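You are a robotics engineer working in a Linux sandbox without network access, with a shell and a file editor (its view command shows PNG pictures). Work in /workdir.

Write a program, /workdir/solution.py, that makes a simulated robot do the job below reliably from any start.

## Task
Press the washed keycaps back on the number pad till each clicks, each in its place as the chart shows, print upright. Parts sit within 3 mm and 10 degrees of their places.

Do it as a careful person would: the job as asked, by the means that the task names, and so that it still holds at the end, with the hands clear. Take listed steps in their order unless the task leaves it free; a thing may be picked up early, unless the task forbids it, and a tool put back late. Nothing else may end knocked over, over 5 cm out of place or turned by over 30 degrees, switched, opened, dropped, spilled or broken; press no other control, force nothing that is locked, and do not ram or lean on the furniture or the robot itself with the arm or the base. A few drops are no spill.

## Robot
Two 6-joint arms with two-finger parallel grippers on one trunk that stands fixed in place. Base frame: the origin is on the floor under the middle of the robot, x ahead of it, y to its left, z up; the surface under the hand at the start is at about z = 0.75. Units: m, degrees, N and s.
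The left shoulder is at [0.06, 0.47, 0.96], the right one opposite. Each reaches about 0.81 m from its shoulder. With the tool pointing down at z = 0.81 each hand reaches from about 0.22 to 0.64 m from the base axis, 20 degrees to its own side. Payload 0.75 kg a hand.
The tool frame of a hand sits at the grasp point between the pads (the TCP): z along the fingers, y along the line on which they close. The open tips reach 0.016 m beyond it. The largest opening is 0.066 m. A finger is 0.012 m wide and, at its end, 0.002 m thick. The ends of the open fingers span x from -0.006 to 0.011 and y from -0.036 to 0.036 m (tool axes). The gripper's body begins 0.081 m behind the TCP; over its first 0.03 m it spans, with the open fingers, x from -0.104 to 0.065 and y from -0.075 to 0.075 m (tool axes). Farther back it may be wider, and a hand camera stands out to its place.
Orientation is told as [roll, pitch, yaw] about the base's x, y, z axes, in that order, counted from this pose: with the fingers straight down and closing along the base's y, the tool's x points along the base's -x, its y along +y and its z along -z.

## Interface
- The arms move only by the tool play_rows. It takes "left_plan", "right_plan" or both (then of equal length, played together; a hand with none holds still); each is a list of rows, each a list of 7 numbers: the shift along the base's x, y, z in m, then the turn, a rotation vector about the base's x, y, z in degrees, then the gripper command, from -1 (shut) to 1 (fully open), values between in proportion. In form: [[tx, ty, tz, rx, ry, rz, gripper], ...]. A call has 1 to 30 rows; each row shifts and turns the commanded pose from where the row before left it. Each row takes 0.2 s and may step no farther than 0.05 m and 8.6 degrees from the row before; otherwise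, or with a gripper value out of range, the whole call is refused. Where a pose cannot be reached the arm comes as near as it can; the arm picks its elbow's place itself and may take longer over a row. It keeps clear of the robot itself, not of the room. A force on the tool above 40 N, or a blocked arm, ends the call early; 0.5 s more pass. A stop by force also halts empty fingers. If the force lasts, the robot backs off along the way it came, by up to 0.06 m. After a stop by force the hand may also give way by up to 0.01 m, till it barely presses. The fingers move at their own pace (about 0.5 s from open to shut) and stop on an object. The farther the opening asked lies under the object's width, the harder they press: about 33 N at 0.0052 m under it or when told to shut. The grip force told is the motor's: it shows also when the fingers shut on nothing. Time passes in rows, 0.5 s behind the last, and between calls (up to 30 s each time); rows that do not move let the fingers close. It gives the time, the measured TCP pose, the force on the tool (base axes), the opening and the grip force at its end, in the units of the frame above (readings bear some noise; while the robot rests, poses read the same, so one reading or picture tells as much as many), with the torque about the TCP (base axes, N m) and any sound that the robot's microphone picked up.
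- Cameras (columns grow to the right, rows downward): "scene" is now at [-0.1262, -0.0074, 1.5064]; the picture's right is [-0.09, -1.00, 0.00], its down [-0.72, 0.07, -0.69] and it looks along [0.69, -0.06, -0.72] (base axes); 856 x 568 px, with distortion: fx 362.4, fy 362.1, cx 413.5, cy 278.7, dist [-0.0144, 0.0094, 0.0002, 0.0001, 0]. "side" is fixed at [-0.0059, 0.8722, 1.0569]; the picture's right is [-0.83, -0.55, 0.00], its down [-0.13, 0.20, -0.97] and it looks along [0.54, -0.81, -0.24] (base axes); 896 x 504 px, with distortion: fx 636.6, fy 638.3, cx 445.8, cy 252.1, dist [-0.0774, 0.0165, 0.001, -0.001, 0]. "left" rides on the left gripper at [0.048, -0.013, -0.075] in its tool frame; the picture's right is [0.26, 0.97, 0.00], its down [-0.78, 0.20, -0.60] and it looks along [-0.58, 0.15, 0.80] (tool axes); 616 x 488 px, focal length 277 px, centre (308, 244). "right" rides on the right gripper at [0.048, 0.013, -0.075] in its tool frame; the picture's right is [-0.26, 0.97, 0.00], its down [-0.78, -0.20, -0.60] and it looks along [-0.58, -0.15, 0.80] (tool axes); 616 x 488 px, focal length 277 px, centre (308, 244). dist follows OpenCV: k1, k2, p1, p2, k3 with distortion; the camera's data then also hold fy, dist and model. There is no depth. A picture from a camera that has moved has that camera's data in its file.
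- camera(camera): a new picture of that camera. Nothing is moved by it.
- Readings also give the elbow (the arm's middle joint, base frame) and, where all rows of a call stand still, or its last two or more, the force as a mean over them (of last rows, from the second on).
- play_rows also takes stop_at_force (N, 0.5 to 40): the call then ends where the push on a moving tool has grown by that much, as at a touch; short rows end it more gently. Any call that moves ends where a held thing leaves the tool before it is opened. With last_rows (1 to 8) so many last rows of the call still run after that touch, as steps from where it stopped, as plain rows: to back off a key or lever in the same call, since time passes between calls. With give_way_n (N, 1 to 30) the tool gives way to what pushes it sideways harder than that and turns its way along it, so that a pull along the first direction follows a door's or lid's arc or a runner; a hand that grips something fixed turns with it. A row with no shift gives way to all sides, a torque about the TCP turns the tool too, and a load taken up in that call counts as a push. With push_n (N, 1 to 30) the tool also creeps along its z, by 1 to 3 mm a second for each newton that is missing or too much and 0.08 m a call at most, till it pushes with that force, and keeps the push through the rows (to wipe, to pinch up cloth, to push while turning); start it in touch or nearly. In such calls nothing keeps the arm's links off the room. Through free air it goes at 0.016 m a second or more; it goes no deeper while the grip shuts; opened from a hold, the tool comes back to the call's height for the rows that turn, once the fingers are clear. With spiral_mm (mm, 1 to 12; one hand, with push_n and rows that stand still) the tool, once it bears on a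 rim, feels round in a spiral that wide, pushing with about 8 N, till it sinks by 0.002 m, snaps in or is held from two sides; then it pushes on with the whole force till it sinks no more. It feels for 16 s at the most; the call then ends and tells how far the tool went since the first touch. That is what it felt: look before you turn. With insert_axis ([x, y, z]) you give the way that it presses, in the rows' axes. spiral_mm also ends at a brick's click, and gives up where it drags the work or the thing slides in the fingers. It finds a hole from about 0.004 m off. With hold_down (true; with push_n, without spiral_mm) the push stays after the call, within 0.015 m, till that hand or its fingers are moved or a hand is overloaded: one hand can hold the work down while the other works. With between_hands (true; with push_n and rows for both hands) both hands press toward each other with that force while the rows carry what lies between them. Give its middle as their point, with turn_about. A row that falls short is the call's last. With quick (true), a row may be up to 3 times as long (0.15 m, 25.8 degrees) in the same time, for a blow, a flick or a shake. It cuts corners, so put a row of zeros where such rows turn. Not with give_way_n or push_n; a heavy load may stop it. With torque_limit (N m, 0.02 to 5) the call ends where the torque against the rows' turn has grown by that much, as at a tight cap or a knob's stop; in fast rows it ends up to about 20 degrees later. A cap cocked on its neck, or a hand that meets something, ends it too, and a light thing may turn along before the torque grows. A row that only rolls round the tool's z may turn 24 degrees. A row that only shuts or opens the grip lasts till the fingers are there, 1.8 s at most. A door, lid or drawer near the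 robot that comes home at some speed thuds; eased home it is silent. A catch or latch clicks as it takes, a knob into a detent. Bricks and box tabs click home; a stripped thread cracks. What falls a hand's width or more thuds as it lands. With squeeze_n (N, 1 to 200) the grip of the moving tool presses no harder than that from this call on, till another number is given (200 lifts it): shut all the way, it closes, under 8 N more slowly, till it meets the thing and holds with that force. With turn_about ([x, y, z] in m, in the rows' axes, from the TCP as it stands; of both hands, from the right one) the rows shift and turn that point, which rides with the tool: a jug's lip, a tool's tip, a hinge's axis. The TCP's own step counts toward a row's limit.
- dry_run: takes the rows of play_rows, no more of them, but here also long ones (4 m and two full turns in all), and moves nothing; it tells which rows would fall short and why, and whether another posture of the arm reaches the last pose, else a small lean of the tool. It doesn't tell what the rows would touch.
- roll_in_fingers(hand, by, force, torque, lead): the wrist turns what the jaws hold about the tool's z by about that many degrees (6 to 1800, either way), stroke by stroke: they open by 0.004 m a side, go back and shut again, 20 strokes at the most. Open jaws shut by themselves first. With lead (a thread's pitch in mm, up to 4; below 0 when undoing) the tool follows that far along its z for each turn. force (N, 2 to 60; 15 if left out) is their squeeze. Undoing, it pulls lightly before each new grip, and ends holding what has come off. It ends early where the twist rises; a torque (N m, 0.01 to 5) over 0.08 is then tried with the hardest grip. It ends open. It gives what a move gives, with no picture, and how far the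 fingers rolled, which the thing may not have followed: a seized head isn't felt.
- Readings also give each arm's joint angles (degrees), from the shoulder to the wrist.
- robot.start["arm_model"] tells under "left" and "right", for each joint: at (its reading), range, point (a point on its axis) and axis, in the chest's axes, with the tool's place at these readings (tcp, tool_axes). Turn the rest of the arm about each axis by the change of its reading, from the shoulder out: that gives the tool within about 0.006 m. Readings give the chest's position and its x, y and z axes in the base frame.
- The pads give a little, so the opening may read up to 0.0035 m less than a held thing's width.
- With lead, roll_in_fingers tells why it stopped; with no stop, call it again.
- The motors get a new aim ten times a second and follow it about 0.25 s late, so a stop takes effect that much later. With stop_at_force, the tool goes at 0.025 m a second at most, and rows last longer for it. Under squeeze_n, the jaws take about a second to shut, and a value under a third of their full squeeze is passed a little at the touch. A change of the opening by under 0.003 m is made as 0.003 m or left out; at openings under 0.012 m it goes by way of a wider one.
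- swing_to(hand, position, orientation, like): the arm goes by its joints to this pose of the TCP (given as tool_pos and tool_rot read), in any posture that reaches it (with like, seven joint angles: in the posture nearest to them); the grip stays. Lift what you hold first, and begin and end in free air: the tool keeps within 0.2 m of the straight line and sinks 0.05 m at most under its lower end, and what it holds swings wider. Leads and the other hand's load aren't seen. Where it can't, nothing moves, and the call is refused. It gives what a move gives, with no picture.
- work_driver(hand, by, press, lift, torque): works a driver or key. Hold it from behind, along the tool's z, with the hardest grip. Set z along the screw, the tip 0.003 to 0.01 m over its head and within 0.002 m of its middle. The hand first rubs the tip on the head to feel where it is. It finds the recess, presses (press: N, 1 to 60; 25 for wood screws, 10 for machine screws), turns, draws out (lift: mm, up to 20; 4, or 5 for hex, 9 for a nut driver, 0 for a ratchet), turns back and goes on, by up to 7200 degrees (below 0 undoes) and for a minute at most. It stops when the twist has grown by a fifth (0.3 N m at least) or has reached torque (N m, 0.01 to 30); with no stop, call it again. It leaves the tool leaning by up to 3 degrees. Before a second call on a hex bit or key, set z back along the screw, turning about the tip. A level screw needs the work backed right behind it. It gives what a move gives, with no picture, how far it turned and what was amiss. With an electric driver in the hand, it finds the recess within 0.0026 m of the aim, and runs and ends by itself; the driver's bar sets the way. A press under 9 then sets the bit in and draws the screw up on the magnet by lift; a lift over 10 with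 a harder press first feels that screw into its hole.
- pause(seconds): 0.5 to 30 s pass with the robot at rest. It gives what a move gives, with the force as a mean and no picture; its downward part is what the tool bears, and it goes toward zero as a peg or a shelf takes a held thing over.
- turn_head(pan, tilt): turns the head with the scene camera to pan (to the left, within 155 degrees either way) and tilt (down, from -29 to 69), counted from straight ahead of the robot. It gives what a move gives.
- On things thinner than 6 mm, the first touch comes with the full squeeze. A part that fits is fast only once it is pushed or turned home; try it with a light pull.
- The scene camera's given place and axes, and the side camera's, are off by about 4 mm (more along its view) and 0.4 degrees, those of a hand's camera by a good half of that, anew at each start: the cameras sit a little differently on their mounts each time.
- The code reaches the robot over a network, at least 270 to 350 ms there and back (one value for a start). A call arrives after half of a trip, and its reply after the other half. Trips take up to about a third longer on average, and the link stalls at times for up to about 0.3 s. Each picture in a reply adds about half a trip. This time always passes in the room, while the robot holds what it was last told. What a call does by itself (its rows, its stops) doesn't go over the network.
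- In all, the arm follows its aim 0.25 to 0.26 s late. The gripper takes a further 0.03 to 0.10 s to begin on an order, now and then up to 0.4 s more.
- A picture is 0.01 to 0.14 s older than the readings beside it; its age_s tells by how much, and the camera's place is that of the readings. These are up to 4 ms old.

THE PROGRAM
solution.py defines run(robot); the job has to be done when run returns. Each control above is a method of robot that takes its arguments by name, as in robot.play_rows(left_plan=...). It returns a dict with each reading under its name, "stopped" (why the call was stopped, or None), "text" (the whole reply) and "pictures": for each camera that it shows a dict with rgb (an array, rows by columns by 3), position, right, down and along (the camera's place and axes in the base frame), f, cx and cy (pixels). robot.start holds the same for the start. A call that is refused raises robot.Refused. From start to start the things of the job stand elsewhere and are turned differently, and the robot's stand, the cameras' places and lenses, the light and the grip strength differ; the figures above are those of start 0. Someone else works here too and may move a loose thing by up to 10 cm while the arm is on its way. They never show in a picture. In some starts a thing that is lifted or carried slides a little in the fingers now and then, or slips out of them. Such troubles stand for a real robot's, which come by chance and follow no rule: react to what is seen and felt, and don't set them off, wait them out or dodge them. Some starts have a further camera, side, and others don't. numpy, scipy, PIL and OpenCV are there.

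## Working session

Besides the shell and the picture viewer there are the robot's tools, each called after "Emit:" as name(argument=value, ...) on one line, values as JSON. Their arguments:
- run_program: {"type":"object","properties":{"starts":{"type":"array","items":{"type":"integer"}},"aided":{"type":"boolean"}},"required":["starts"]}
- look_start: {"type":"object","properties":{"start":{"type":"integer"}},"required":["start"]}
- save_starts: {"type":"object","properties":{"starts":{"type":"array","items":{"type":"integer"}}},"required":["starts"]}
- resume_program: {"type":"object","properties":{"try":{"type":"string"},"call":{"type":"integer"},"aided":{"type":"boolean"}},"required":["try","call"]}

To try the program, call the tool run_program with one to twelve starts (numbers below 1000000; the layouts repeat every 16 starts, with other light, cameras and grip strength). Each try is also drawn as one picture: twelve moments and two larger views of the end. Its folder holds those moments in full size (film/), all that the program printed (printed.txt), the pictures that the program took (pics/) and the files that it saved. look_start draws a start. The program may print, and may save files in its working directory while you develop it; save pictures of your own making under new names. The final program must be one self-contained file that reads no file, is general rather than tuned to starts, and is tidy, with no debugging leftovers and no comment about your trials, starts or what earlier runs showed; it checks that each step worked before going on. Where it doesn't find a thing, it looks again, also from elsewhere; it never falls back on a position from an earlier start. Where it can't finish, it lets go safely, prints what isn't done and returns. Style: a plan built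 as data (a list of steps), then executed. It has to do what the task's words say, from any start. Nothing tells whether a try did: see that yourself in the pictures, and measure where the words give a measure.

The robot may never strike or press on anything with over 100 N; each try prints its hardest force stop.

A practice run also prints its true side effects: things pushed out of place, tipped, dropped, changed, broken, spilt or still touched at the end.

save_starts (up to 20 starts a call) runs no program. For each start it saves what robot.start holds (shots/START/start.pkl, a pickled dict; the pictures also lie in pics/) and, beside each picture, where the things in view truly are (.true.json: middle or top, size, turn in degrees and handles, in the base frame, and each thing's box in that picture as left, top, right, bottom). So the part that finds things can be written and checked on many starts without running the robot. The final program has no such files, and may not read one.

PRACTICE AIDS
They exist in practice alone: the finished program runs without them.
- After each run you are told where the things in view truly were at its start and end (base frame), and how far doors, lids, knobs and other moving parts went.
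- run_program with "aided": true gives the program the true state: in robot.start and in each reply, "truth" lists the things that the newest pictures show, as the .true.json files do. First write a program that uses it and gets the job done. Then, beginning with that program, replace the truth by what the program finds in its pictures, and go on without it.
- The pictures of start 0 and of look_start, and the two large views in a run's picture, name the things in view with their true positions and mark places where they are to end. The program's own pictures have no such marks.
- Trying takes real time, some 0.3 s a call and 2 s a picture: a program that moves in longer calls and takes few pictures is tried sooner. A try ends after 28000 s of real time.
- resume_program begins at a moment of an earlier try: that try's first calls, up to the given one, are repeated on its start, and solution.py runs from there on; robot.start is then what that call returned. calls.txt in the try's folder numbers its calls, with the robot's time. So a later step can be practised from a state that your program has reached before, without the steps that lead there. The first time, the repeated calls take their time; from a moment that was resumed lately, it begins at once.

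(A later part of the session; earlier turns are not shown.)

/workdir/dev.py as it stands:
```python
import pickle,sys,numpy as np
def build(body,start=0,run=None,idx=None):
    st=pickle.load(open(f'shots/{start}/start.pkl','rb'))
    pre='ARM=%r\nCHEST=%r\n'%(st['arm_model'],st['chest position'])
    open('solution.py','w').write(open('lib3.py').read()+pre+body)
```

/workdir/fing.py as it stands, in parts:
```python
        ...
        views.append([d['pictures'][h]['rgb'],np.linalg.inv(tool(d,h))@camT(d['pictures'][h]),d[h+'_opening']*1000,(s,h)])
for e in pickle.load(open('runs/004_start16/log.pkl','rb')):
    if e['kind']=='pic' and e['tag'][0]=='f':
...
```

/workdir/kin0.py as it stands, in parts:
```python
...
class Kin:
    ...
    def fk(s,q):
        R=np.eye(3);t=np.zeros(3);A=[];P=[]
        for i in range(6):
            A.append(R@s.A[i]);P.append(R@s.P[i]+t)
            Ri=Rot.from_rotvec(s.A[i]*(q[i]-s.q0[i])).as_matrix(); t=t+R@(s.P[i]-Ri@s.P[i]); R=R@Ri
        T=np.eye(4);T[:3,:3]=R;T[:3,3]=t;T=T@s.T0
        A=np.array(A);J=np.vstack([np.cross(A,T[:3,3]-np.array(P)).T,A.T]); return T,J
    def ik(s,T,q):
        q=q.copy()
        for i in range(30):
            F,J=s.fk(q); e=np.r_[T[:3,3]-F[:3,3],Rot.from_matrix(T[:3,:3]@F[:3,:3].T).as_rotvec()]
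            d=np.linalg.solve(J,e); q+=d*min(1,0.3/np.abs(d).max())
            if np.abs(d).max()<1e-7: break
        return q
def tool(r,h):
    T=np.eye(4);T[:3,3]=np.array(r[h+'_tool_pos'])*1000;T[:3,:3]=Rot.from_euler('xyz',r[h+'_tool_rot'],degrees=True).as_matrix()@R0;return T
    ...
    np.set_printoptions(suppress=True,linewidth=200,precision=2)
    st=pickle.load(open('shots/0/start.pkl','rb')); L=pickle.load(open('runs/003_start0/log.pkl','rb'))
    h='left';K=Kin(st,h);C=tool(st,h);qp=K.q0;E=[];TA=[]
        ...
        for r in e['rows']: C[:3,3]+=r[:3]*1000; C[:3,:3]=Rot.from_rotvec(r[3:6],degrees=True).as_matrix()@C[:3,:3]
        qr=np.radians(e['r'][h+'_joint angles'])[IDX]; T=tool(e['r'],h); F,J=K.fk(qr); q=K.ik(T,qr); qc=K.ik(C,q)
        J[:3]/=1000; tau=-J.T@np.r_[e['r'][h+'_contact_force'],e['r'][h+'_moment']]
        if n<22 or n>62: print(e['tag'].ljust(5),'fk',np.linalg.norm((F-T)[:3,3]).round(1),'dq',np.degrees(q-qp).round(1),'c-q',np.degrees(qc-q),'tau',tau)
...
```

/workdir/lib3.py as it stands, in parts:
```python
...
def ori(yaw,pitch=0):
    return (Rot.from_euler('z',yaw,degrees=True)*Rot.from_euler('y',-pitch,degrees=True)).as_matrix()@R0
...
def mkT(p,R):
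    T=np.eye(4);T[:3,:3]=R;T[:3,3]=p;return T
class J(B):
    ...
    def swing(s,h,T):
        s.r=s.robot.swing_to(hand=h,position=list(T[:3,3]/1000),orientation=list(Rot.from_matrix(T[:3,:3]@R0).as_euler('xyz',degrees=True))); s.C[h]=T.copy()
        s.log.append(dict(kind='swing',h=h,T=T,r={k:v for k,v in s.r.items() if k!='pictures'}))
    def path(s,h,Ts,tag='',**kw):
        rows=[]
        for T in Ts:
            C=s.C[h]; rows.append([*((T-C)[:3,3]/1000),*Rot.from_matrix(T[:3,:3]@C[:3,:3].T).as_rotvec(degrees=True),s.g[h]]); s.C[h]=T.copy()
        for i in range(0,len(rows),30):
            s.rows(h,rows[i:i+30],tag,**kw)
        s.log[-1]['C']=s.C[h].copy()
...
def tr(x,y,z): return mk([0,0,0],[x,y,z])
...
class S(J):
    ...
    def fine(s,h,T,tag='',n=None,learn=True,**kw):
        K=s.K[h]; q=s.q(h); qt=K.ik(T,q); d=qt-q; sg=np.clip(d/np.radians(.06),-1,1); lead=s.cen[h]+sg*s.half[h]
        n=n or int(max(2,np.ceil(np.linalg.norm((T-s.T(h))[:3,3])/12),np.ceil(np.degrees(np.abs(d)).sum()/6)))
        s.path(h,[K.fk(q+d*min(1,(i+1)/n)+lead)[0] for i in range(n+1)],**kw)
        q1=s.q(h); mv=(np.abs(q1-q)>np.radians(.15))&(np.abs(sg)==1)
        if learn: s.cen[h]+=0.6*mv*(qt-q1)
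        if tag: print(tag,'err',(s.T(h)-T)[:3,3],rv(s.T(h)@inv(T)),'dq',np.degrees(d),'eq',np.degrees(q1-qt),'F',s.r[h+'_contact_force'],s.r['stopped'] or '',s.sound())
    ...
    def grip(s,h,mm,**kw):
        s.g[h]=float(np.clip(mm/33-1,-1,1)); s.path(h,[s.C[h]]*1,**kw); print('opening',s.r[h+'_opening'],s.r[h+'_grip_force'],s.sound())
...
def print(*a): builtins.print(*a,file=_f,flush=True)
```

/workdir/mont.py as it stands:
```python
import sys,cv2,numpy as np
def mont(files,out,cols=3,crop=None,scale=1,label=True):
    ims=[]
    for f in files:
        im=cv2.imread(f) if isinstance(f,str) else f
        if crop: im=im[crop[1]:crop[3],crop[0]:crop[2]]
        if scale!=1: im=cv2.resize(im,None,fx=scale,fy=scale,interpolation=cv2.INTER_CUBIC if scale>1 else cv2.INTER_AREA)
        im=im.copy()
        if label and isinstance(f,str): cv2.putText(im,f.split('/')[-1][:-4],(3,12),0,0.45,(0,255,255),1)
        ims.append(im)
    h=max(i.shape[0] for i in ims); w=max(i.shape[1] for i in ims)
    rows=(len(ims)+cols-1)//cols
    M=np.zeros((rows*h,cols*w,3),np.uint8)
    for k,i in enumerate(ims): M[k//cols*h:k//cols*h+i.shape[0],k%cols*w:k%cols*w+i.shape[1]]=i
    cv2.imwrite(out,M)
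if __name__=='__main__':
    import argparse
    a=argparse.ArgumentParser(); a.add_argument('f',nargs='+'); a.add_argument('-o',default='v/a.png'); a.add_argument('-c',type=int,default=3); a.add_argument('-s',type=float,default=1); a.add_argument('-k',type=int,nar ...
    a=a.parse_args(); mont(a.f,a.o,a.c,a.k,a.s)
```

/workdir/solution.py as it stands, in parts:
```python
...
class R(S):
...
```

```bash
cd /workdir && cat runs/010_start0/dbg.txt
```

```text
opening 0.0 21.7 ([], [([0.47, 0.056, 0.758], -13.0, 0), ([0.487, 0.087, 0.779], -15.0, 0)])
a err [ 0.2 -0.4 -1. ] [-0.12 -0.07  0.1 ] dq [ 0.04  0.36  0.85  0.01 -1.22  0.01] eq [-0.    0.06  0.08  0.06 -0.27  0.08] F [2.0, -1.7, 1.7]  ([], [([0.47, 0.056, 0.758], -13.0, 0), ([0.487, 0.087, 0.779], -15.0, 0)])
b err [ 0.4  0.3 -0.8] [ 0.1  -0.03 -0.2 ] dq [ 0.    0.25  0.1  -0.05 -0.22 -0.09] eq [-0.02  0.14 -0.13 -0.1   0.03 -0.19] F [1.3, -0.6, 2.1]  ([], [([0.47, 0.056, 0.758], -13.0, 0), ([0.487, 0.087, 0.779], -15.0, 0)])
4 [489.2  93.6 800.5] [0.3, -1.4, 9.1] 88.1 None ([], [([0.47, 0.056, 0.758], -13.0, 0), ([0.487, 0.087, 0.779], -15.0, 2)])
7 [489.1  93.6 800.6] [0.9, 0.2, 9.0] 90.5 None ([], [([0.47, 0.056, 0.758], -13.0, 0), ([0.487, 0.087, 0.779], -15.0, 1)])
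10 [490.2  93.  800.2] [-5.4, 6.1, 11.3] 93.0 None ([], [([0.47, 0.056, 0.758], -13.0, 0), ([0.487, 0.087, 0.779], -15.0, 7)])
14 [490.7  92.9 799.9] [-2.2, 3.6, 16.7] 95.5 None ([], [([0.47, 0.056, 0.758], -13.0, 0), ([0.488, 0.087, 0.779], -15.0, 10)])
18 [490.9  92.8 799.9] [-7.5, 6.5, 19.1] 97.9 None ([], [([0.47, 0.056, 0.758], -13.0, 0), ([0.488, 0.087, 0.779], -15.0, 10)])
24 [494.6  90.6 799. ] [-5.4, 5.2, 25.4] 100.5 None ([], [([0.47, 0.056, 0.758], -13.0, 0), ([0.488, 0.087, 0.779], -14.0, 13)])
30 [501.7  89.  791. ] [-2.5, 2.6, 27.2] 102.9 None ([], [([0.467, 0.057, 0.758], -11.0, 0), ([0.492, 0.087, 0.78], -14.0, 66)])
[489.7  97.1 791.7] ([], [([0.458, 0.06, 0.758], -4.0, 0), ([0.478, 0.094, 0.779], -3.0, 64)])
```

```bash
cd /workdir && cat > stiff.py <<'E'
import pickle,numpy as np,glob
from kin0 import *
import matplotlib; matplotlib.use('Agg'); import matplotlib.pyplot as plt
fig,ax=plt.subplots(2,3,figsize=(15,9)); ax=ax.ravel()
st=pickle.load(open('shots/0/start.pkl','rb'))
for f in ['runs/004_start16','runs/006_start0','runs/008_start0']:
    L=pickle.load(open(f+'/log.pkl','rb')); D=[];Tq=[]
    for l in L:
        if l['kind']!='move' or 'C' not in l: continue
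        h=l['h']; r=l['r']; K=Kin(st,h); q=K.ik(tool(r,h),np.radians(r[h+'_joint angles'])[IDX]); qc=K.ik(l['C'],q)
        T,J=K.fk(q); J=J.copy(); J[:3]/=1000
        tau=J.T@np.r_[r[h+'_contact_force'],r[h+'_moment']]
        D.append(np.degrees(qc-q)); Tq.append(tau)
    D=np.array(D);Tq=np.array(Tq)
    for i in range(6): ax[i].plot(D[:,i],Tq[:,i],'.',label=f); ax[i].grid(True); ax[i].set_xlim(-3,3)
ax[0].legend(); plt.tight_layout(); plt.savefig('v/a.png',dpi=70)
E
python3 stiff.py
```

```text
Traceback (most recent call last):
  File "/workdir/stiff.py", line 3, in <module>
    import matplotlib; matplotlib.use('Agg'); import matplotlib.pyplot as plt
    ^^^^^^^^^^^^^^^^^
ModuleNotFoundError: No module named 'matplotlib'
```

View /workdir/v/a.png

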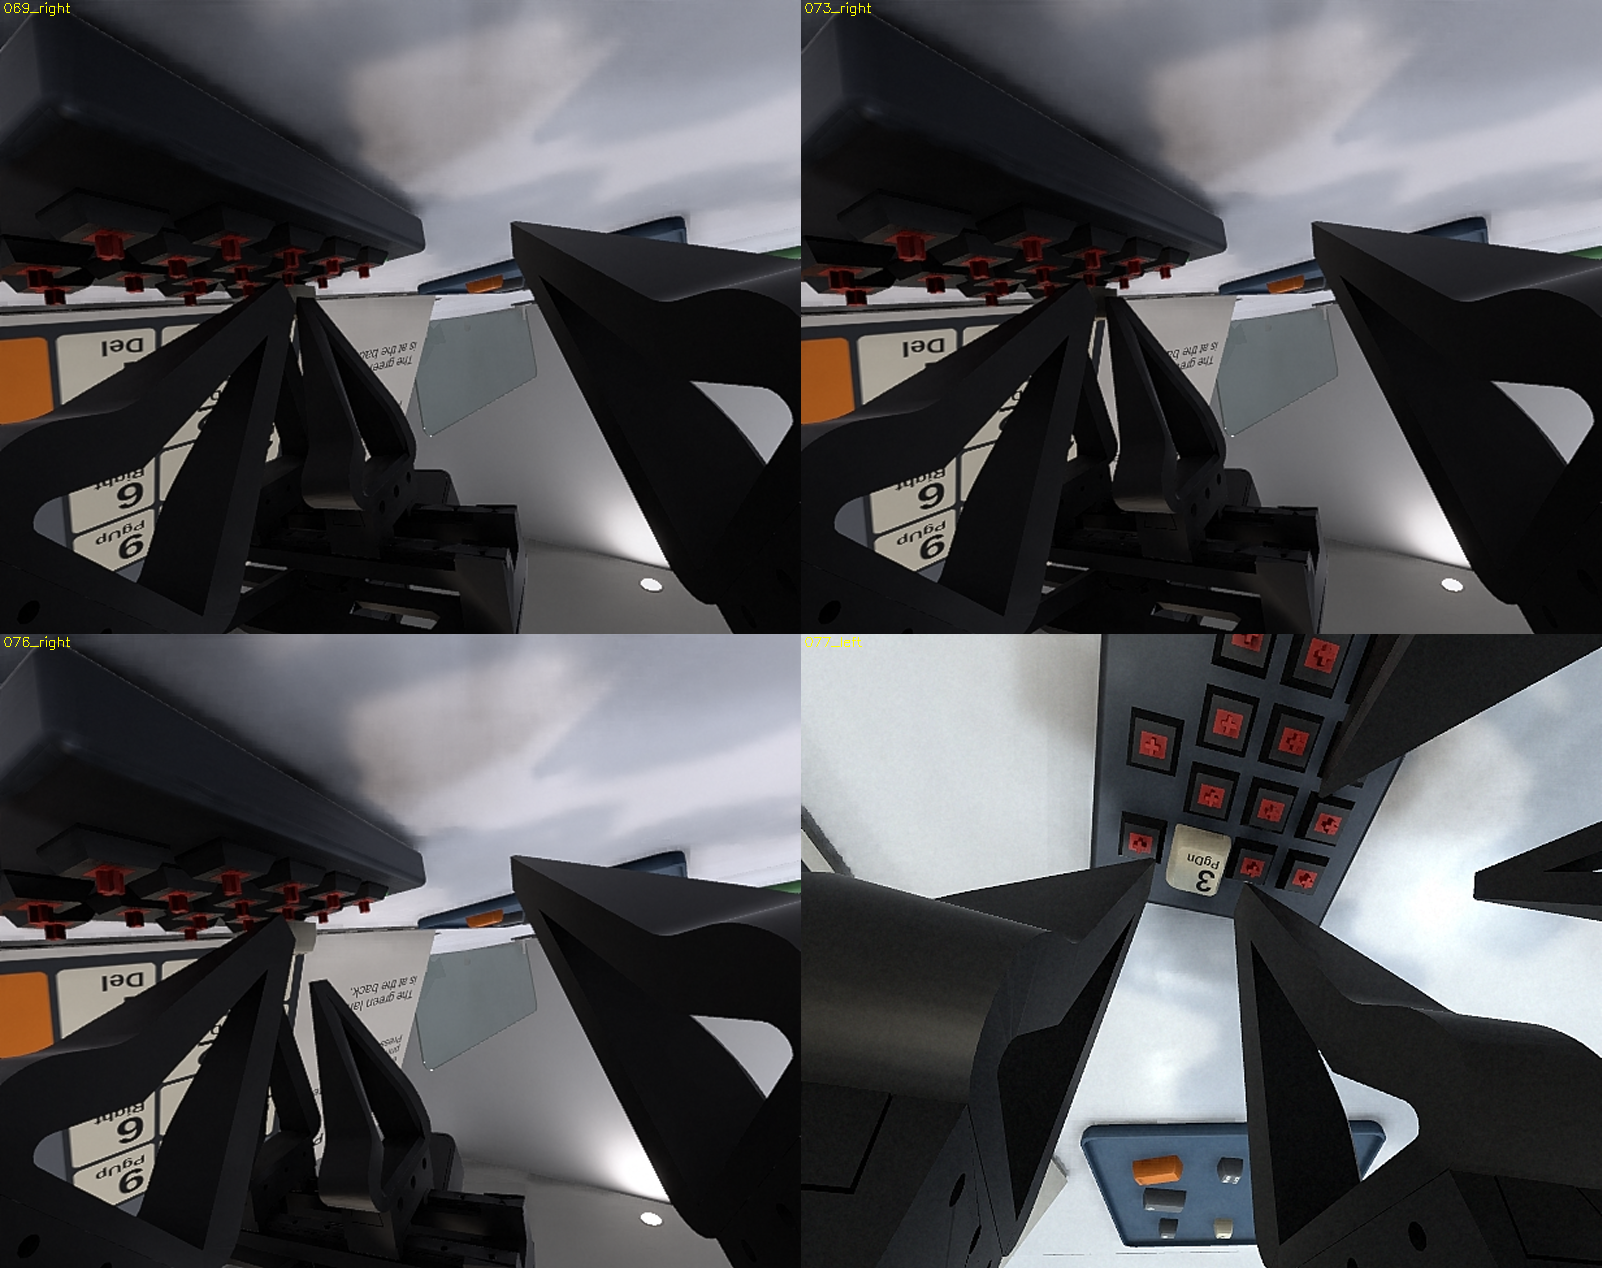

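```bash
cd /workdir && cat > plt.py <<'E'
import numpy as np,cv2
COL=[(200,60,0),(0,0,220),(0,150,0),(160,0,160),(0,140,200),(90,90,90),(200,160,0)]
def panel(series,title='',w=400,h=300,xl=None,yl=None,line=False):
    im=np.full((h,w,3),255,np.uint8)
    X=np.concatenate([np.ravel(s[0]) for s in series]);Y=np.concatenate([np.ravel(s[1]) for s in series])
    xl=xl or (X.min(),X.max()+1e-9); yl=yl or (Y.min(),Y.max()+1e-9)
    fx=lambda x:(35+(np.asarray(x)-xl[0])/(xl[1]-xl[0])*(w-45)); fy=lambda y:(h-20-(np.asarray(y)-yl[0])/(yl[1]-yl[0])*(h-38))
    def ticks(a,b):
        s=10**np.floor(np.log10((b-a)/3)); s*=[m for m in(1,2,5,10) if (b-a)/s/m<8][0]; return np.arange(np.ceil(a/s)*s,b,s)
    for t in ticks(*xl): x=int(fx(t)); cv2.line(im,(x,18),(x,h-20),(225,)*3); cv2.putText(im,'%g'%round(t,6),(x-8,h-5),0,.35,(0,0,0))
    for t in ticks(*yl): y=int(fy(t)); cv2.line(im,(35,y),(w-10,y),(225,)*3); cv2.putText(im,'%g'%round(t,6),(1,y+3),0,.35,(0,0,0))
    for k,s in enumerate(series):
        P=np.c_[fx(np.ravel(s[0])),fy(np.ravel(s[1]))].clip(-1e4,1e4).astype(np.int32)
        if line: cv2.polylines(im,[P],False,COL[k%7],1,cv2.LINE_AA)
        for p in P: cv2.circle(im,tuple(map(int,p)),1 if line else 2,COL[k%7],-1)
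    cv2.putText(im,title,(40,13),0,.45,(0,0,0)); return im
def save(ps,cols=3,out='v/a.png'):
    ps=list(ps)+[np.full_like(ps[0],255)]*(-len(ps)%cols)
    cv2.imwrite(out,np.vstack([np.hstack(ps[i:i+cols]) for i in range(0,len(ps),cols)]))
E
cat > stiff.py <<'E'
import pickle,numpy as np,glob
from kin0 import *
import plt
st=pickle.load(open('shots/0/start.pkl','rb')); S=[]
for f in ['runs/004_start16','runs/006_start0','runs/008_start0']:
    L=pickle.load(open(f+'/log.pkl','rb')); D=[];Tq=[]
    for l in L:
        if l['kind']!='move' or 'C' not in l: continue
        h=l['h']; r=l['r']; K=Kin(st,h); q=K.ik(tool(r,h),np.radians(r[h+'_joint angles'])[IDX]); qc=K.ik(l['C'],q)
        T,J=K.fk(q); J=J.copy(); J[:3]/=1000
        tau=J.T@np.r_[r[h+'_contact_force'],r[h+'_moment']]
        D.append(np.degrees(qc-q)); Tq.append(tau)
    S.append((np.array(D),np.array(Tq)))
plt.save([plt.panel([(D[:,i],T[:,i]) for D,T in S],'q%d'%(i+1),xl=(-3,3)) for i in range(6)])
E
python3 stiff.py
```

```text
(no output)
```

View /workdir/v/a.png

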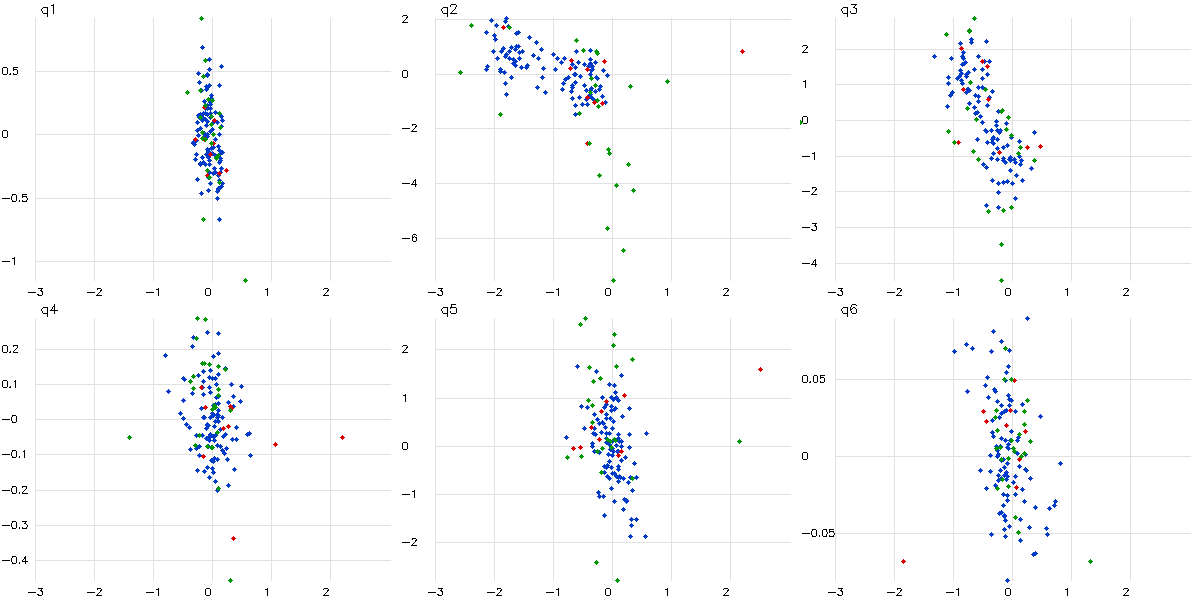

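```bash
cd /workdir && python3 - <<'E'
import pickle,numpy as np
for f in ['006','007']:
  try: L=pickle.load(open(f'runs/{f}_start0/log.pkl','rb'))
  except Exception as e: print(e); continue
  for i,l in enumerate(L):
    if l['kind']!='move': continue
    r=l['r']
    t=[(t['centre'],t['yaw'],t['tilt']) for t in r.get('truth',[]) if t['name'].startswith('three')]
    print(f,i,r['time'],r['left_tool_pos'],r['left_tool_rot'],r['left_opening'],t)
E
python3 mont.py runs/008_start0/pics/{012,015,017}_left.png -c 3 -s 4 -k 240 130 380 280 -o v/a.png
```

```text
006 1 7.8 [0.3643, 0.2045, 1.0379] [0.7, 0.6, -0.2] 0.066 [([0.467, 0.417, 0.76], -177.0, 0)]
006 3 10.8 [0.4697, 0.4176, 0.874] [0.2, 0.2, 2.9] 0.032 [([0.467, 0.417, 0.76], -177.0, 0)]
006 4 13.2 [0.4728, 0.4171, 0.8018] [0.1, 0.1, 2.9] 0.032 [([0.467, 0.417, 0.76], -177.0, 0)]
006 6 15.2 [0.4712, 0.4169, 0.7895] [0.0, 4.0, 3.1] 0.032 [([0.467, 0.417, 0.76], -177.0, 0)]
006 7 16.7 [0.4718, 0.4178, 0.7885] [0.5, 4.3, 3.2] 0.032 [([0.467, 0.417, 0.76], -177.0, 0)]
006 9 18.6 [0.4707, 0.4169, 0.7773] [0.5, 4.2, 3.0] 0.032 [([0.467, 0.417, 0.76], -177.0, 0)]
006 10 20.1 [0.4712, 0.4168, 0.777] [0.5, 4.0, 3.0] 0.032 [([0.467, 0.417, 0.76], -177.0, 0)]
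006 12 22.7 [0.4717, 0.4174, 0.777] [0.2, 3.9, 2.9] 0.016 [([0.467, 0.416, 0.76], -177.0, 1)]
006 14 25.0 [0.4713, 0.4176, 0.8175] [0.2, 3.8, 2.9] 0.016 [([0.467, 0.417, 0.801], -177.0, 1)]
006 16 32.4 [0.4932, 0.2452, 0.823] [4.2, 0.1, 98.0] 0.016 [([0.493, 0.239, 0.806], -81.0, 3)]
006 17 36.3 [0.4752, 0.1622, 0.8237] [4.0, -3.2, 141.3] 0.016 [([0.477, 0.157, 0.807], -38.0, 5)]
006 19 38.9 [0.4746, 0.1616, 0.8161] [4.8, -4.9, 141.5] 0.016 [([0.475, 0.157, 0.799], -38.0, 7)]
007 1 7.8 [0.3643, 0.2045, 1.0379] [0.7, 0.6, -0.2] 0.066 [([0.467, 0.417, 0.76], -177.0, 0)]
007 3 11.6 [0.4652, 0.4127, 0.8729] [-0.6, 0.2, -86.8] 0.032 [([0.467, 0.417, 0.76], -177.0, 0)]
007 4 13.8 [0.4684, 0.4131, 0.8019] [0.1, 0.0, -86.7] 0.032 [([0.467, 0.417, 0.76], -177.0, 0)]
007 6 15.8 [0.4676, 0.4159, 0.79] [0.4, 0.4, -87.2] 0.032 [([0.467, 0.417, 0.76], -177.0, 0)]
007 8 18.6 [0.469, 0.4273, 0.7703] [0.7, -0.3, -91.3] 0.0326 [([0.467, 0.417, 0.76], -177.0, 0)]
007 10 21.2 [0.4695, 0.4273, 0.7706] [0.8, -0.3, -91.3] 0.0173 [([0.469, 0.417, 0.76], 179.0, 0)]
```

View /workdir/v/a.png

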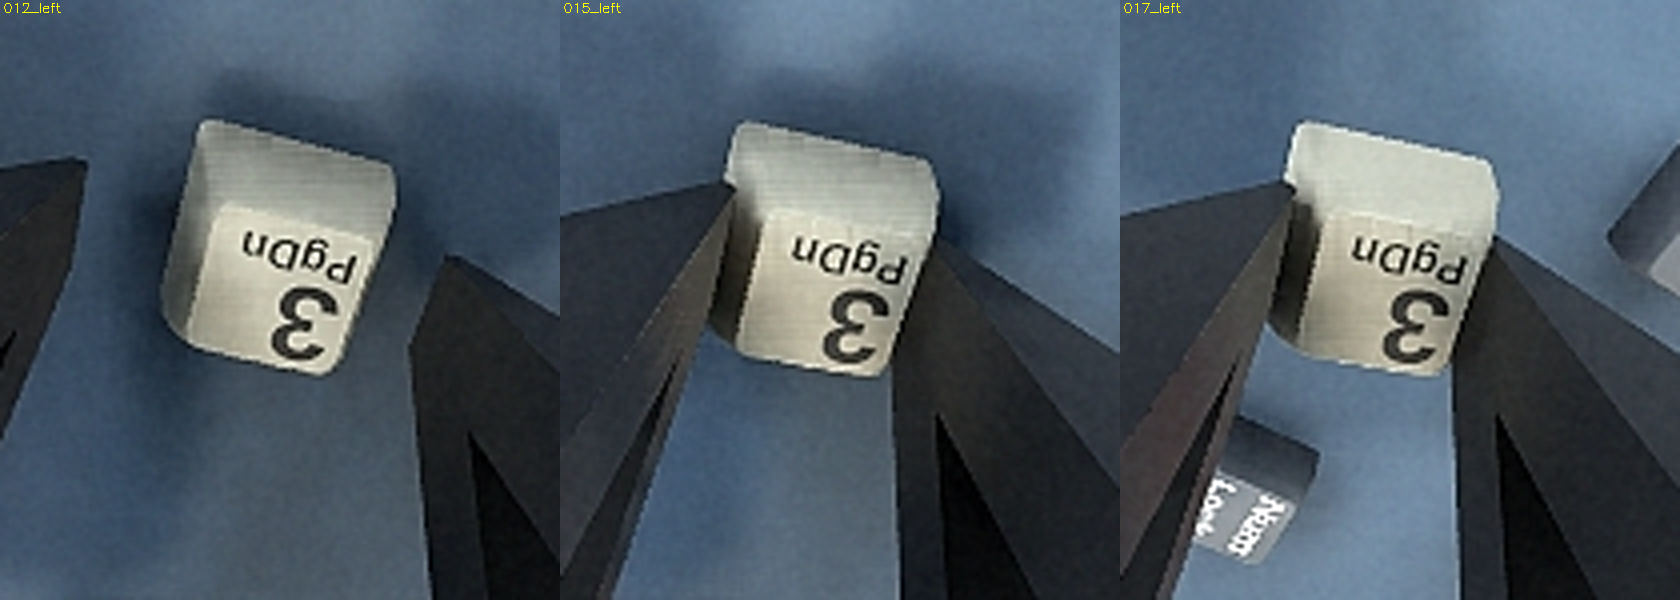

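```bash
cd /workdir && cat > body.py <<'E'
def run(robot):
  b=S(robot); h='left'; K=b.K[h]
  try:
    for P,pit,yaw in (((350,100),0,130),((330,200),30,135)):
        T=mkT([*P,830],ori(yaw,pit)); b.swing(h,T); b.grip(h,0)
        T[2,3]=780; b.fine(h,T,'a'); T[2,3]=770; b.fine(h,T,'b')
        for z in np.arange(768,755,-1.5):
            T[2,3]=z; b.fine(h,T,'c%g'%z,learn=False)
            if b.T(h)[2,3]-z>2.0: break
        q=b.q(h); Jm=K.fk(q)[1]; Jm[:3]/=1000; KP=np.array([43,265,227,10.4,37,10.4])
        print('q',np.degrees(q),'tau per N',Jm[2])
        for F in (0,3,6,9,12,16,20,24,20,12,6,0):
            tau=-Jm[2]*F; off=b.cen[h]+tau/KP; off[1]+=b.half[h][1]
            b.path(h,[K.fk(q+off)[0]]*5)
            print(F,'off',np.degrees(off),'dq',np.degrees(b.q(h)-q),'dp',b.T(h)[:3,3]-K.fk(q)[0][:3,3],'F',b.r[h+'_contact_force'],b.r[h+'_moment'],b.r['stopped'] or '')
        b.fine(h,tr(0,0,60)@T,'up')
  finally: b.save()
E
python3 -c "
import dev; dev.build(open('body.py').read())"
```

```text
(no output)
```

Emit:
run_program(starts=[0])

```text
start 0: the program crashed; ended at 1 s after 1 calls; force stops 0; side effects: none; picture: runs/011_start0/film.png
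truly, at the start (base frame, m): number pad middle [0.454, 0.139, 0.758], turned -14.0 degrees; lock keycap middle [0.465, 0.353, 0.76], turned -102.0 degrees; slash keycap middle [0.386, -0.116, 0.76], turned -88.0 degrees; star keycap middle [0.523, 0.482, 0.76], turned -101.0 degrees; minus keycap middle [0.445, -0.112, 0.76], turned -17.0 degrees; seven keycap middle [0.386, -0.179, 0.76], turned -97.0 degrees; eight keycap middle [0.506, -0.235, 0.76], turned -77.0 degrees; nine keycap middle [0.404, 0.414, 0.76], turned 168.0 degrees; plus keycap middle [0.522, 0.411, 0.76], turned -104.0 degrees; four keycap middle [0.443, -0.175, 0.76], turned -86.0 degrees; five keycap middle [0.468, 0.484, 0.76], turned -96.0 degrees; six keycap middle [0.448, -0.238, 0.76], turned 4.0 degrees; one keycap middle [0.5, -0.172, 0.76], turned -65.0 degrees; two keycap middle [0.408, 0.481, 0.76], turned -68.0 degrees; three keycap middle [0.467, 0.417, 0.76], turned -177.0 degrees; enter keycap middle [0.523, 0.351, 0.76], turned -75.0 degrees
truly, at the end (base frame, m): number pad middle [0.454, 0.139, 0.758], turned -14.0 degrees; lock keycap middle [0.465, 0.353, 0.76], turned -102.0 degrees; slash keycap middle [0.386, -0.116, 0.76], turned -88.0 degrees; star keycap middle [0.523, 0.482, 0.76], turned -101.0 degrees; minus keycap middle [0.445, -0.112, 0.76], turned -17.0 degrees; seven keycap middle [0.386, -0.179, 0.76], turned -97.0 degrees; eight keycap middle [0.506, -0.235, 0.76], turned -77.0 degrees; nine keycap middle [0.404, 0.414, 0.76], turned 168.0 degrees; plus keycap middle [0.522, 0.411, 0.76], turned -104.0 degrees; four keycap middle [0.443, -0.175, 0.76], turned -86.0 degrees; five keycap middle [0.468, 0.484, 0.76], turned -96.0 degrees; six keycap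 middle [0.448, -0.238, 0.76], turned 4.0 degrees; one keycap middle [0.5, -0.172, 0.76], turned -65.0 degrees; two keycap middle [0.408, 0.481, 0.76], turned -68.0 degrees; three keycap middle [0.467, 0.417, 0.76], turned -177.0 degrees; enter keycap middle [0.523, 0.351, 0.76], turned -75.0 degrees
Traceback (most recent call last):
  File "solution.py", line 187, in run
    T=mkT([*P,830],ori(yaw,pit)); b.swing(h,T); b.grip(h,0)
                                  ~~~~~~~^^^^^
  File "solution.py", line 59, in swing
    s.r=s.robot.swing_to(hand=h,position=list(T[:3,3]/1000),orientation=list(Rot.from_matrix(T[:3,:3]@R0).as_euler('xyz',degrees=True))); s.C[h]=T.copy()
        ~~~~~~~~~~~~~~~~^^^^^^^^^^^^^^^^^^^^^^^^^^^^^^^^^^^^^^^^^^^^^^^^^^^^^^^^^^^^^^^^^^^^^^^^^^^^^^^^^^^^^^^^^^^^^^^^^^^^^^^^^^^^^^^^
Refused: it found no way there; nothing moved
```

```bash
cd /workdir && cat runs/011_start0/dbg.txt | cut -c1-220
```

```text
mount left [-0.02  0.17 -0.27 -0.11  2.17  0.71] 0.13
mount right [-0.12 -0.12  0.12  4.5   1.97 -1.03] 0.11
```

```bash
cd /workdir && python3 - <<'E'
import pickle,numpy as np
np.set_printoptions(suppress=True,linewidth=200,precision=4)
for s in (0,5):
  st=pickle.load(open(f'shots/{s}/start.pkl','rb'))
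  print([k for k in st]) if s==0 else 0
  print(st['chest position'],st['chest axes'])
  for h in ('left','right'):
    m=st['arm_model'][h]
    for k,v in m.items(): print(h,k,v)
print(st['text'])
print({k:(v if k!='rgb' else 0) for k,v in st['pictures']['scene'].items()})
print({k:(v if k!='rgb' else 0) for k,v in st['pictures']['left'].items()})
E
```

```text
['stopped', 'text', 'time', 'left_tool_pos', 'left_tool_rot', 'left_contact_force', 'left_moment', 'left_opening', 'left_grip_force', 'left_joint angles', 'left_elbow', 'right_tool_pos', 'right_tool_rot', 'right_contact_force', 'right_moment', 'right_opening', 'right_grip_force', 'right_joint angles', 'right_elbow', 'chest position', 'chest axes', 'head pan, tilt', 'pictures', 'arm_model']
[0.0003, 0.0, 0.9599] [[1.0, 0.0, 0.0], [0.0, 1.0, 0.0], [0.0, 0.0, 1.0]]
left at [41.14, 9.25, 0.0, 82.46, 0.01, 89.22, 40.95]
left range [[-175.0, 175.0], [-104.0, 70.0], [0.0, 0.0], [2.0, 178.0], [-175.0, 175.0], [-105.0, 126.0], [-175.0, 175.0]]
left point [[0.06, 0.47, -0.0481], [0.06, 0.47, 0.0], [0.06, 0.47, 0.0], [0.1406, 0.3996, 0.2865], [0.2911, 0.2681, 0.2806], [0.3664, 0.2023, 0.2776], [0.3651, 0.2034, 0.1728]]
left axis [[0.0, 0.0, -1.0], [0.6579, 0.7531, 0.0], [0.0, 0.0, 0.0], [0.6579, 0.7531, 0.0], [-0.7527, 0.6576, 0.0298], [0.6579, 0.7531, -0.0001], [0.0123, -0.0106, 0.9999]]
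left slides [False, False, False, False, False, False, False]
left tcp [0.364, 0.2044, 0.0779]
left tool_axes [[-0.9999, 0.0025, 0.0116], [0.0026, 0.9999, 0.0106], [-0.0115, 0.0106, -0.9999]]
right at [52.76, 20.16, 0.0, 68.88, 0.01, 91.97, 52.48]
right range [[-175.0, 175.0], [-104.0, 70.0], [0.0, 0.0], [2.0, 178.0], [-175.0, 175.0], [-105.0, 126.0], [-175.0, 175.0]]
right point [[0.06, -0.47, -0.048], [0.06, -0.47, 0.0], [0.06, -0.47, 0.0], [0.1564, -0.3432, 0.2611], [0.2774, -0.184, 0.2644], [0.3379, -0.1044, 0.2661], [0.3368, -0.1058, 0.1613]]
right axis [[0.0, 0.0, 1.0], [-0.7961, 0.6052, 0.0], [0.0, 0.0, 0.0], [-0.7961, 0.6052, 0.0], [0.6051, 0.796, 0.0166], [-0.7961, 0.6052, 0.0001], [-0.0108, -0.0141, -0.9998]]
right slides [False, False, False, False, False, False, False]
right tcp [0.3359, -0.1072, 0.0664]
right tool_axes [[-0.9999, -0.004, 0.0101], [-0.0041, 0.9999, -0.014], [-0.01, -0.0141, -0.9999]]
[0.0, 0.0, 0.9598] [[1.0, 0.0, 0.0], [0.0, 1.0, 0.0], [0.0, 0.0, 1.0]]
left at [55.24, 31.77, 0.0, 61.94, 0.11, 87.22, 54.9]
left range [[-175.0, 175.0], [-104.0, 70.0], [0.0, 0.0], [2.0, 178.0], [-175.0, 175.0], [-105.0, 126.0], [-175.0, 175.0]]
left point [[0.06, 0.47, -0.0481], [0.06, 0.47, 0.0], [0.06, 0.47, 0.0], [0.1789, 0.2986, 0.2237], [0.2927, 0.1347, 0.2107], [0.3496, 0.0527, 0.2042], [0.3485, 0.054, 0.0995]]
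left axis [[0.0, 0.0, -1.0], [0.8215, 0.5702, 0.0], [0.0, 0.0, 0.0], [0.8215, 0.5702, 0.0], [-0.569, 0.8198, 0.0648], [0.8215, 0.5703, -0.0018], [0.0108, -0.0123, 0.9999]]
left slides [False, False, False, False, False, False, False]
left tcp [0.3475, 0.0552, 0.0045]
left tool_axes [[-0.9999, 0.005, 0.0101], [0.0051, 0.9999, 0.0123], [-0.01, 0.0123, -0.9999]]
right at [19.06, 0.06, 0.0, 88.96, 0.04, 91.72, 18.92]
right range [[-175.0, 175.0], [-104.0, 70.0], [0.0, 0.0], [2.0, 178.0], [-175.0, 175.0], [-105.0, 126.0], [-175.0, 175.0]]
right point [[0.06, -0.47, -0.048], [0.06, -0.47, 0.0], [0.06, -0.47, 0.0], [0.1166, -0.4505, 0.2999], [0.3056, -0.3851, 0.3034], [0.4001, -0.3525, 0.3051], [0.3988, -0.3529, 0.2003]]
right axis [[0.0, 0.0, 1.0], [-0.3266, 0.9452, 0.0], [0.0, 0.0, 0.0], [-0.3266, 0.9452, 0.0], [0.945, 0.3266, 0.0171], [-0.3266, 0.9452, 0.0007], [-0.0125, -0.0036, -0.9999]]
right slides [False, False, False, False, False, False, False]
right tcp [0.3977, -0.3532, 0.1053]
right tool_axes [[-0.9999, -0.0017, 0.0117], [-0.0018, 1.0, -0.0036], [-0.0117, -0.0036, -0.9999]]
time: 0.0
left_tool_pos: [0.3474, 0.0553, 0.9645]
left_tool_rot: [0.7, 0.6, -0.3]
left_contact_force: [-0.5, 0.3, -0.1]
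left_moment: [-0.03, -0.01, -0.01]
left_opening: 0.0659
left_grip_force: 0.0
left_joint angles: [55.2, 31.8, 0.0, 61.9, 0.1, 87.2, 54.9]
left_elbow: [0.1789, 0.2991, 1.184]
right_tool_pos: [0.3976, -0.3531, 1.0652]
right_tool_rot: [-0.2, 0.7, 0.1]
right_contact_force: [0.2, -0.3, -0.7]
right_moment: [0.04, -0.03, -0.01]
right_opening: 0.0659
right_grip_force: 0.1
right_joint angles: [19.1, 0.1, 0.0, 89.0, 0.0, 91.7, 18.9]
right_elbow: [0.117, -0.45, 1.2601]
chest position: [0.0, 0.0, 0.9598]
chest axes: [[1.0, 0.0, 0.0], [0.0, 1.0, 0.0], [0.0, 0.0, 1.0]]
head pan, tilt: [-12.6, 53.6]
{'position': array([-0.1346, -0.0163,  1.4963]), 'right': array([-0.2186, -0.9758,  0.    ]), 'down': array([-0.7859,  0.176 , -0.5928]), 'along': array([ 0.5784, -0.1296, -0.8054]), 'f': 400.1, 'cx': 413.5, 'cy': 278.7, 'fy': 399.8, 'dist': array([-0.0144,  0.0094,  0.0002,  0.0001,  0.    ]), 'model': 'radial', 'age_s': 0.048, 'rgb': 0}
{'position': array([0.3006, 0.0415, 1.0402]), 'right': array([-0.2505,  0.968 ,  0.0146]), 'down': array([0.7833, 0.1938, 0.5907]), 'along': array([ 0.5689,  0.1595, -0.8068]), 'f': 277.3, 'cx': 308.0, 'cy': 244.0, 'age_s': 0.045, 'rgb': 0}
```

```bash
mkdir -p /workdir/x && cd /workdir && cat > x/arm0.py <<'E'
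import numpy as np, cv2, pickle, builtins
from scipy.spatial.transform import Rotation as Rot
from scipy.optimize import least_squares
from scipy.ndimage import map_coordinates, gaussian_filter
np.set_printoptions(suppress=True,linewidth=200,precision=2)
inv=np.linalg.inv; rad=np.radians; deg=np.degrees
def turn(axis,a):
    a=np.asarray(a,float); T=np.zeros(a.shape+(4,4)); i,j=(axis+1)%3,(axis+2)%3
    T[...,axis,axis]=T[...,3,3]=1; T[...,i,i]=T[...,j,j]=np.cos(a); T[...,j,i]=np.sin(a); T[...,i,j]=-np.sin(a); return T
def rx(a): return turn(0,rad(a))
def ry(a): return turn(1,rad(a))
def rz(a): return turn(2,rad(a))
def tr(x,y,z):
    T=np.eye(4); T[:3,3]=x,y,z; return T
def mk(w,t):
    T=np.eye(4); T[:3,:3]=Rot.from_rotvec(w).as_matrix(); T[:3,3]=t; return T
def rv(R): return Rot.from_matrix(R[:3,:3]).as_rotvec(degrees=True)
FLIP=ry(180)
KP=np.array([43,265,227,10.4,37,10.4])
class Arm:
    def __init__(s,robot,h,start=None):
        start=start or robot.start
        s.robot=robot; s.h=h; m=start['arm_model'][h]; P=np.array(m['point'])*1000; s.sign=np.array([1.,1,1,1,1,1]); s.sign[[0,3,5]]=m['axis'][0][2]
        s.S=P[1]+np.array(start['chest position'])*1000; u=P[3]-P[1]; s.upper=np.array([60,0,300.]); s.fore=300.; s.hand=199.7
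        s.r=robot.start if robot else start; s.g=1.; s.C=None; s.log=[]
        s.cen=rad([0,-1,-.65,0,.05,0]); s.half=rad([.18,.85,.45,.2,.2,.2])
    def frames(s,q):
        a=tr(*s.S)@turn(2,q[...,0]); b=a@turn(1,q[...,1]); c=b@tr(*s.upper)@turn(1,q[...,2]); d=c@tr(0,0,s.fore)@turn(2,q[...,3]); e=d@turn(1,q[...,4])
        return a,b,c,d,e,e@turn(2,q[...,5])@tr(0,0,s.hand)
    def fk(s,q): return s.frames(q)[5]
    def jac(s,q):
        F=s.frames(q); A=np.array([f[:3,k] for f,k in zip(F,(2,1,1,2,1,2))]); P=np.array([f[:3,3] for f in F])
        return np.vstack([np.cross(A,P[5]-P).T,A.T])
    def ik(s,T):
        w=T[...,:3,3]-s.hand*T[...,:3,2]-s.S; L=np.linalg.norm(s.upper); bend=np.arctan2(s.upper[0],s.upper[2])
        a=np.arctan2(w[...,1],w[...,0]); r=np.hypot(w[...,0],w[...,1]); D=np.hypot(r,w[...,2])
        with np.errstate(invalid='ignore'): e=np.arccos((D*D-L*L-s.fore**2)/(2*L*s.fore))
        q2=np.arctan2(r,w[...,2])-np.arctan2(s.fore*np.sin(e),L+s.fore*np.cos(e))-bend; q3=e+bend
        W=turn(1,-q2-q3)@turn(2,-a)@T
        return np.stack([a,q2,q3,np.arctan2(W[...,1,2],W[...,0,2]),np.arccos(np.clip(W[...,2,2],-1,1)),np.arctan2(W[...,2,1],-W[...,2,0])],-1)
    def read(s):
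        r=s.r; return tr(*np.array(r[s.h+'_tool_pos'])*1000)@mk(Rot.from_euler('xyz',r[s.h+'_tool_rot'],degrees=True).as_rotvec(),0)@FLIP
    @property
    def q(s):
        q=rad(np.delete(s.r[s.h+'_joint angles'],2))*s.sign; J=s.jac(q)[:3]*rad(.03); e=np.array(s.r[s.h+'_tool_pos'])*1000-s.fk(q)[:3,3]
        return q+rad(.03)*J.T@np.linalg.solve(J@J.T+.15**2*np.eye(3),e)
    @property
    def T(s): return s.fk(s.q)
    @property
    def F(s): return np.array(s.r[s.h+'_contact_force'])
    def swing(s,T):
        s.r=s.robot.swing_to(hand=s.h,position=list(T[:3,3]/1000),orientation=list(Rot.from_matrix((T@FLIP)[:3,:3]).as_euler('xyz',degrees=True))); s.C=T.copy()
    def play(s,Ts,tag='',**kw):
        rows=[]; q0=s.q
        for T in Ts:
            rows.append([*((T-s.C)[:3,3]/1000),*rv(T@inv(s.C)),s.g]); s.C=T.copy()
        for i in range(0,len(rows),30): s.r=s.robot.play_rows(**{s.h+'_plan':[[float(x) for x in r] for r in rows[i:i+30]]},**kw)
        s.log.append(dict(kind='move',h=s.h,q0=q0,Ts=np.array(Ts),kw=kw,tag=tag,r={k:v for k,v in s.r.items() if k!='pictures'}))
    def move(s,T,tag='',learn=True,rest=1,step=15,**kw):
        q=s.q; qt=s.ik(T); d=qt-q; sg=np.clip(d/rad(.04),-1,1); lead=s.cen+sg*s.half
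        n=int(max(2,np.ceil(np.linalg.norm((T-s.T)[:3,3])/step),np.ceil(deg(np.abs(d)).sum()/7)))
        s.play([s.fk(q+d*min(1,(i+1)/n)+lead) for i in range(n+rest)],tag,**kw)
        q1=s.q; mv=(np.abs(q1-q)>rad(.15))&(np.abs(sg)==1)&(np.abs(d)<rad(10))
        if learn: s.cen+=0.5*mv*(qt-q1)
        if tag: print(tag,'err',(s.T-T)[:3,3],'dq',deg(d),'eq',deg(q1-qt),'F',s.F,s.note())
    def note(s):
        return (s.r['stopped'] or '')+' '.join(l for l in s.r['text'].split('\n') if not l.startswith(('time','left_','right_','chest','head','left joints','right joints')))
    def grip(s,mm,**kw):
        s.g=float(np.clip(mm/33-1,-1,1)); s.play([s.C],**kw); print('opening',s.r[s.h+'_opening'],s.r[s.h+'_grip_force'],s.note())
    def snap(s,tag=''):
        r=s.robot.camera(camera=s.h); s.log.append(dict(kind='pic',c=s.h,tag=tag,pic=r['pictures'][s.h],truth=r.get('truth'),r={k:v for k,v in s.r.items() if k!='pictures'})); return r['pictures'][s.h]
    def truth(s,name):
        return [(t['centre'],t['yaw'],t['tilt']) for t in s.r.get('truth',[]) if t['name'].startswith(name)]
def print(*a):
    with open('dbg.txt','a') as f: builtins.print(*a,file=f)
E
python3 - <<'E'
import sys; sys.path.insert(0,'x')
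from arm0 import *
import builtins; print=builtins.print
st=pickle.load(open('shots/0/start.pkl','rb'))
for f in ['003_start0','004_start16','008_start0']:
  L=pickle.load(open(f'runs/{f}/log.pkl','rb'))
  for h in('left','right'):
    a=Arm(None,h,st); E=[]
    for l in L:
        if l['kind']=='move':
            a.r=l['r']; q=rad(np.delete(a.r[h+'_joint angles'],2))*a.sign; T=a.read(); E.append(np.r_[(a.fk(q)-T)[:3,3],rv(a.fk(q)@inv(T)),(a.T-T)[:3,3],deg(a.ik(a.fk(q))-q).max()])
    E=np.array(E); print(f,h,E.mean(0),E.std(0))
m=st['arm_model']['left']; P=np.array(m['point'])*1000; print(np.linalg.norm(P[3]-P[1]),np.linalg.norm(P[5]-P[3]),np.linalg.norm(np.array(m['tcp'])*1000-P[5]))
E
```

```text
003_start0 left [ 0.52 -0.17 -0.3   0.    0.04 -0.04  0.24 -0.11 -0.17  0.  ] [0.24 0.25 0.28 0.04 0.05 0.06 0.07 0.07 0.07 0.  ]
003_start0 right [ 0.29  0.36  0.12  0.04  0.02  0.06  0.15  0.18 -0.01  0.  ] [0.19 0.24 0.34 0.05 0.04 0.05 0.06 0.08 0.1  0.  ]
004_start16 left [ 0.57 -0.28 -0.3  -0.01 -0.01 -0.04  0.28 -0.17 -0.2   0.  ] [0.25 0.26 0.3  0.06 0.06 0.05 0.08 0.08 0.08 0.  ]
004_start16 right [ 0.66  0.2  -0.09 -0.    0.01  0.04  0.28  0.12 -0.11  0.  ] [0.19 0.2  0.23 0.04 0.05 0.05 0.07 0.07 0.06 0.  ]
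008_start0 left [ 0.48 -0.27 -0.38 -0.03  0.01 -0.06  0.27 -0.18 -0.2   0.  ] [0.29 0.3  0.3  0.05 0.06 0.05 0.07 0.11 0.07 0.  ]
008_start0 right [ 0.54  0.25 -0.33 -0.05 -0.    0.02  0.26  0.3  -0.18  0.  ] [0.3  0.23 0.39 0.04 0.03 0.06 0.06 0.06 0.05 0.  ]
305.83454677325125 299.98689971397084 199.72546157162841
```

```bash
cd /workdir && sed -i 's/np.array(\[60,0,300.\])/np.array([59.55,0,300.])/' x/arm0.py && cat > body.py <<'E'
def run(robot):
  b=Arm(robot,'left')
  try:
    b.swing(tr(330,150,950)@FLIP)
    for P,pit,yaw in (((350,100),0,100),((330,200),-30,130)):
        O=rz(yaw)@ry(-pit)@FLIP; at=lambda z:tr(*P,z)@O
        b.move(at(900),'0'); b.grip(0)
        b.move(at(785),'a'); b.move(at(772),'b')
        for z in np.arange(769,755,-1.5):
            b.move(at(z),'c%g'%z,learn=False)
            if b.T[2,3]-z>2.0: break
        q=b.q; Jm=b.jac(q); Jm[:3]/=1000
        print('q',deg(q),'tau per N',Jm[2])
        for F in (0,3,6,9,12,16,20,24,20,12,6,0):
            tau=-Jm[2]*F; off=b.cen+tau/KP; off[1]+=b.half[1]
            b.play([b.fk(q+off)]*5)
            print(F,'off',deg(off),'dq',deg(b.q-q),'dp',(b.T-b.fk(q))[:3,3],'F',b.F,b.r['left_moment'],b.note())
        b.move(at(880),'up')
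  finally: pickle.dump(b.log,open('log.pkl','wb'))
E
cat x/arm0.py body.py > solution.py
```

```text
(no output)
```

Emit:
run_program(starts=[0], aided=true)

```text
start 0: the program ran to its end; ended at 103 s after 46 calls; force stops 0; side effects: none; picture: runs/012_start0/film.png
truly, at the start (base frame, m): number pad middle [0.454, 0.139, 0.758], turned -14.0 degrees; lock keycap middle [0.465, 0.353, 0.76], turned -102.0 degrees; slash keycap middle [0.386, -0.116, 0.76], turned -88.0 degrees; star keycap middle [0.523, 0.482, 0.76], turned -101.0 degrees; minus keycap middle [0.445, -0.112, 0.76], turned -17.0 degrees; seven keycap middle [0.386, -0.179, 0.76], turned -97.0 degrees; eight keycap middle [0.506, -0.235, 0.76], turned -77.0 degrees; nine keycap middle [0.404, 0.414, 0.76], turned 168.0 degrees; plus keycap middle [0.522, 0.411, 0.76], turned -104.0 degrees; four keycap middle [0.443, -0.175, 0.76], turned -86.0 degrees; five keycap middle [0.468, 0.484, 0.76], turned -96.0 degrees; six keycap middle [0.448, -0.238, 0.76], turned 4.0 degrees; one keycap middle [0.5, -0.172, 0.76], turned -65.0 degrees; two keycap middle [0.408, 0.481, 0.76], turned -68.0 degrees; three keycap middle [0.467, 0.417, 0.76], turned -177.0 degrees; enter keycap middle [0.523, 0.351, 0.76], turned -75.0 degrees
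truly, at the end (base frame, m): number pad middle [0.454, 0.139, 0.758], turned -14.0 degrees; lock keycap middle [0.465, 0.353, 0.76], turned -102.0 degrees; slash keycap middle [0.386, -0.116, 0.76], turned -88.0 degrees; star keycap middle [0.523, 0.482, 0.76], turned -101.0 degrees; minus keycap middle [0.445, -0.112, 0.76], turned -17.0 degrees; seven keycap middle [0.386, -0.179, 0.76], turned -97.0 degrees; eight keycap middle [0.506, -0.235, 0.76], turned -77.0 degrees; nine keycap middle [0.404, 0.414, 0.76], turned 168.0 degrees; plus keycap middle [0.522, 0.411, 0.76], turned -104.0 degrees; four keycap middle [0.443, -0.175, 0.76], turned -86.0 degrees; five keycap middle [0.468, 0.484, 0.76], turned -96.0 degrees; six keycap middle [0.448, -0.238, 0.76], turned 4.0 degrees; one keycap middle [0.5, -0.172, 0.76], turned -65.0 degrees; two keycap middle [0.408, 0.481, 0.76], turned -68.0 degrees; three keycap middle [0.467, 0.417, 0.76], turned -177.0 degrees; enter keycap middle [0.523, 0.351, 0.76], turned -75.0 degrees
```

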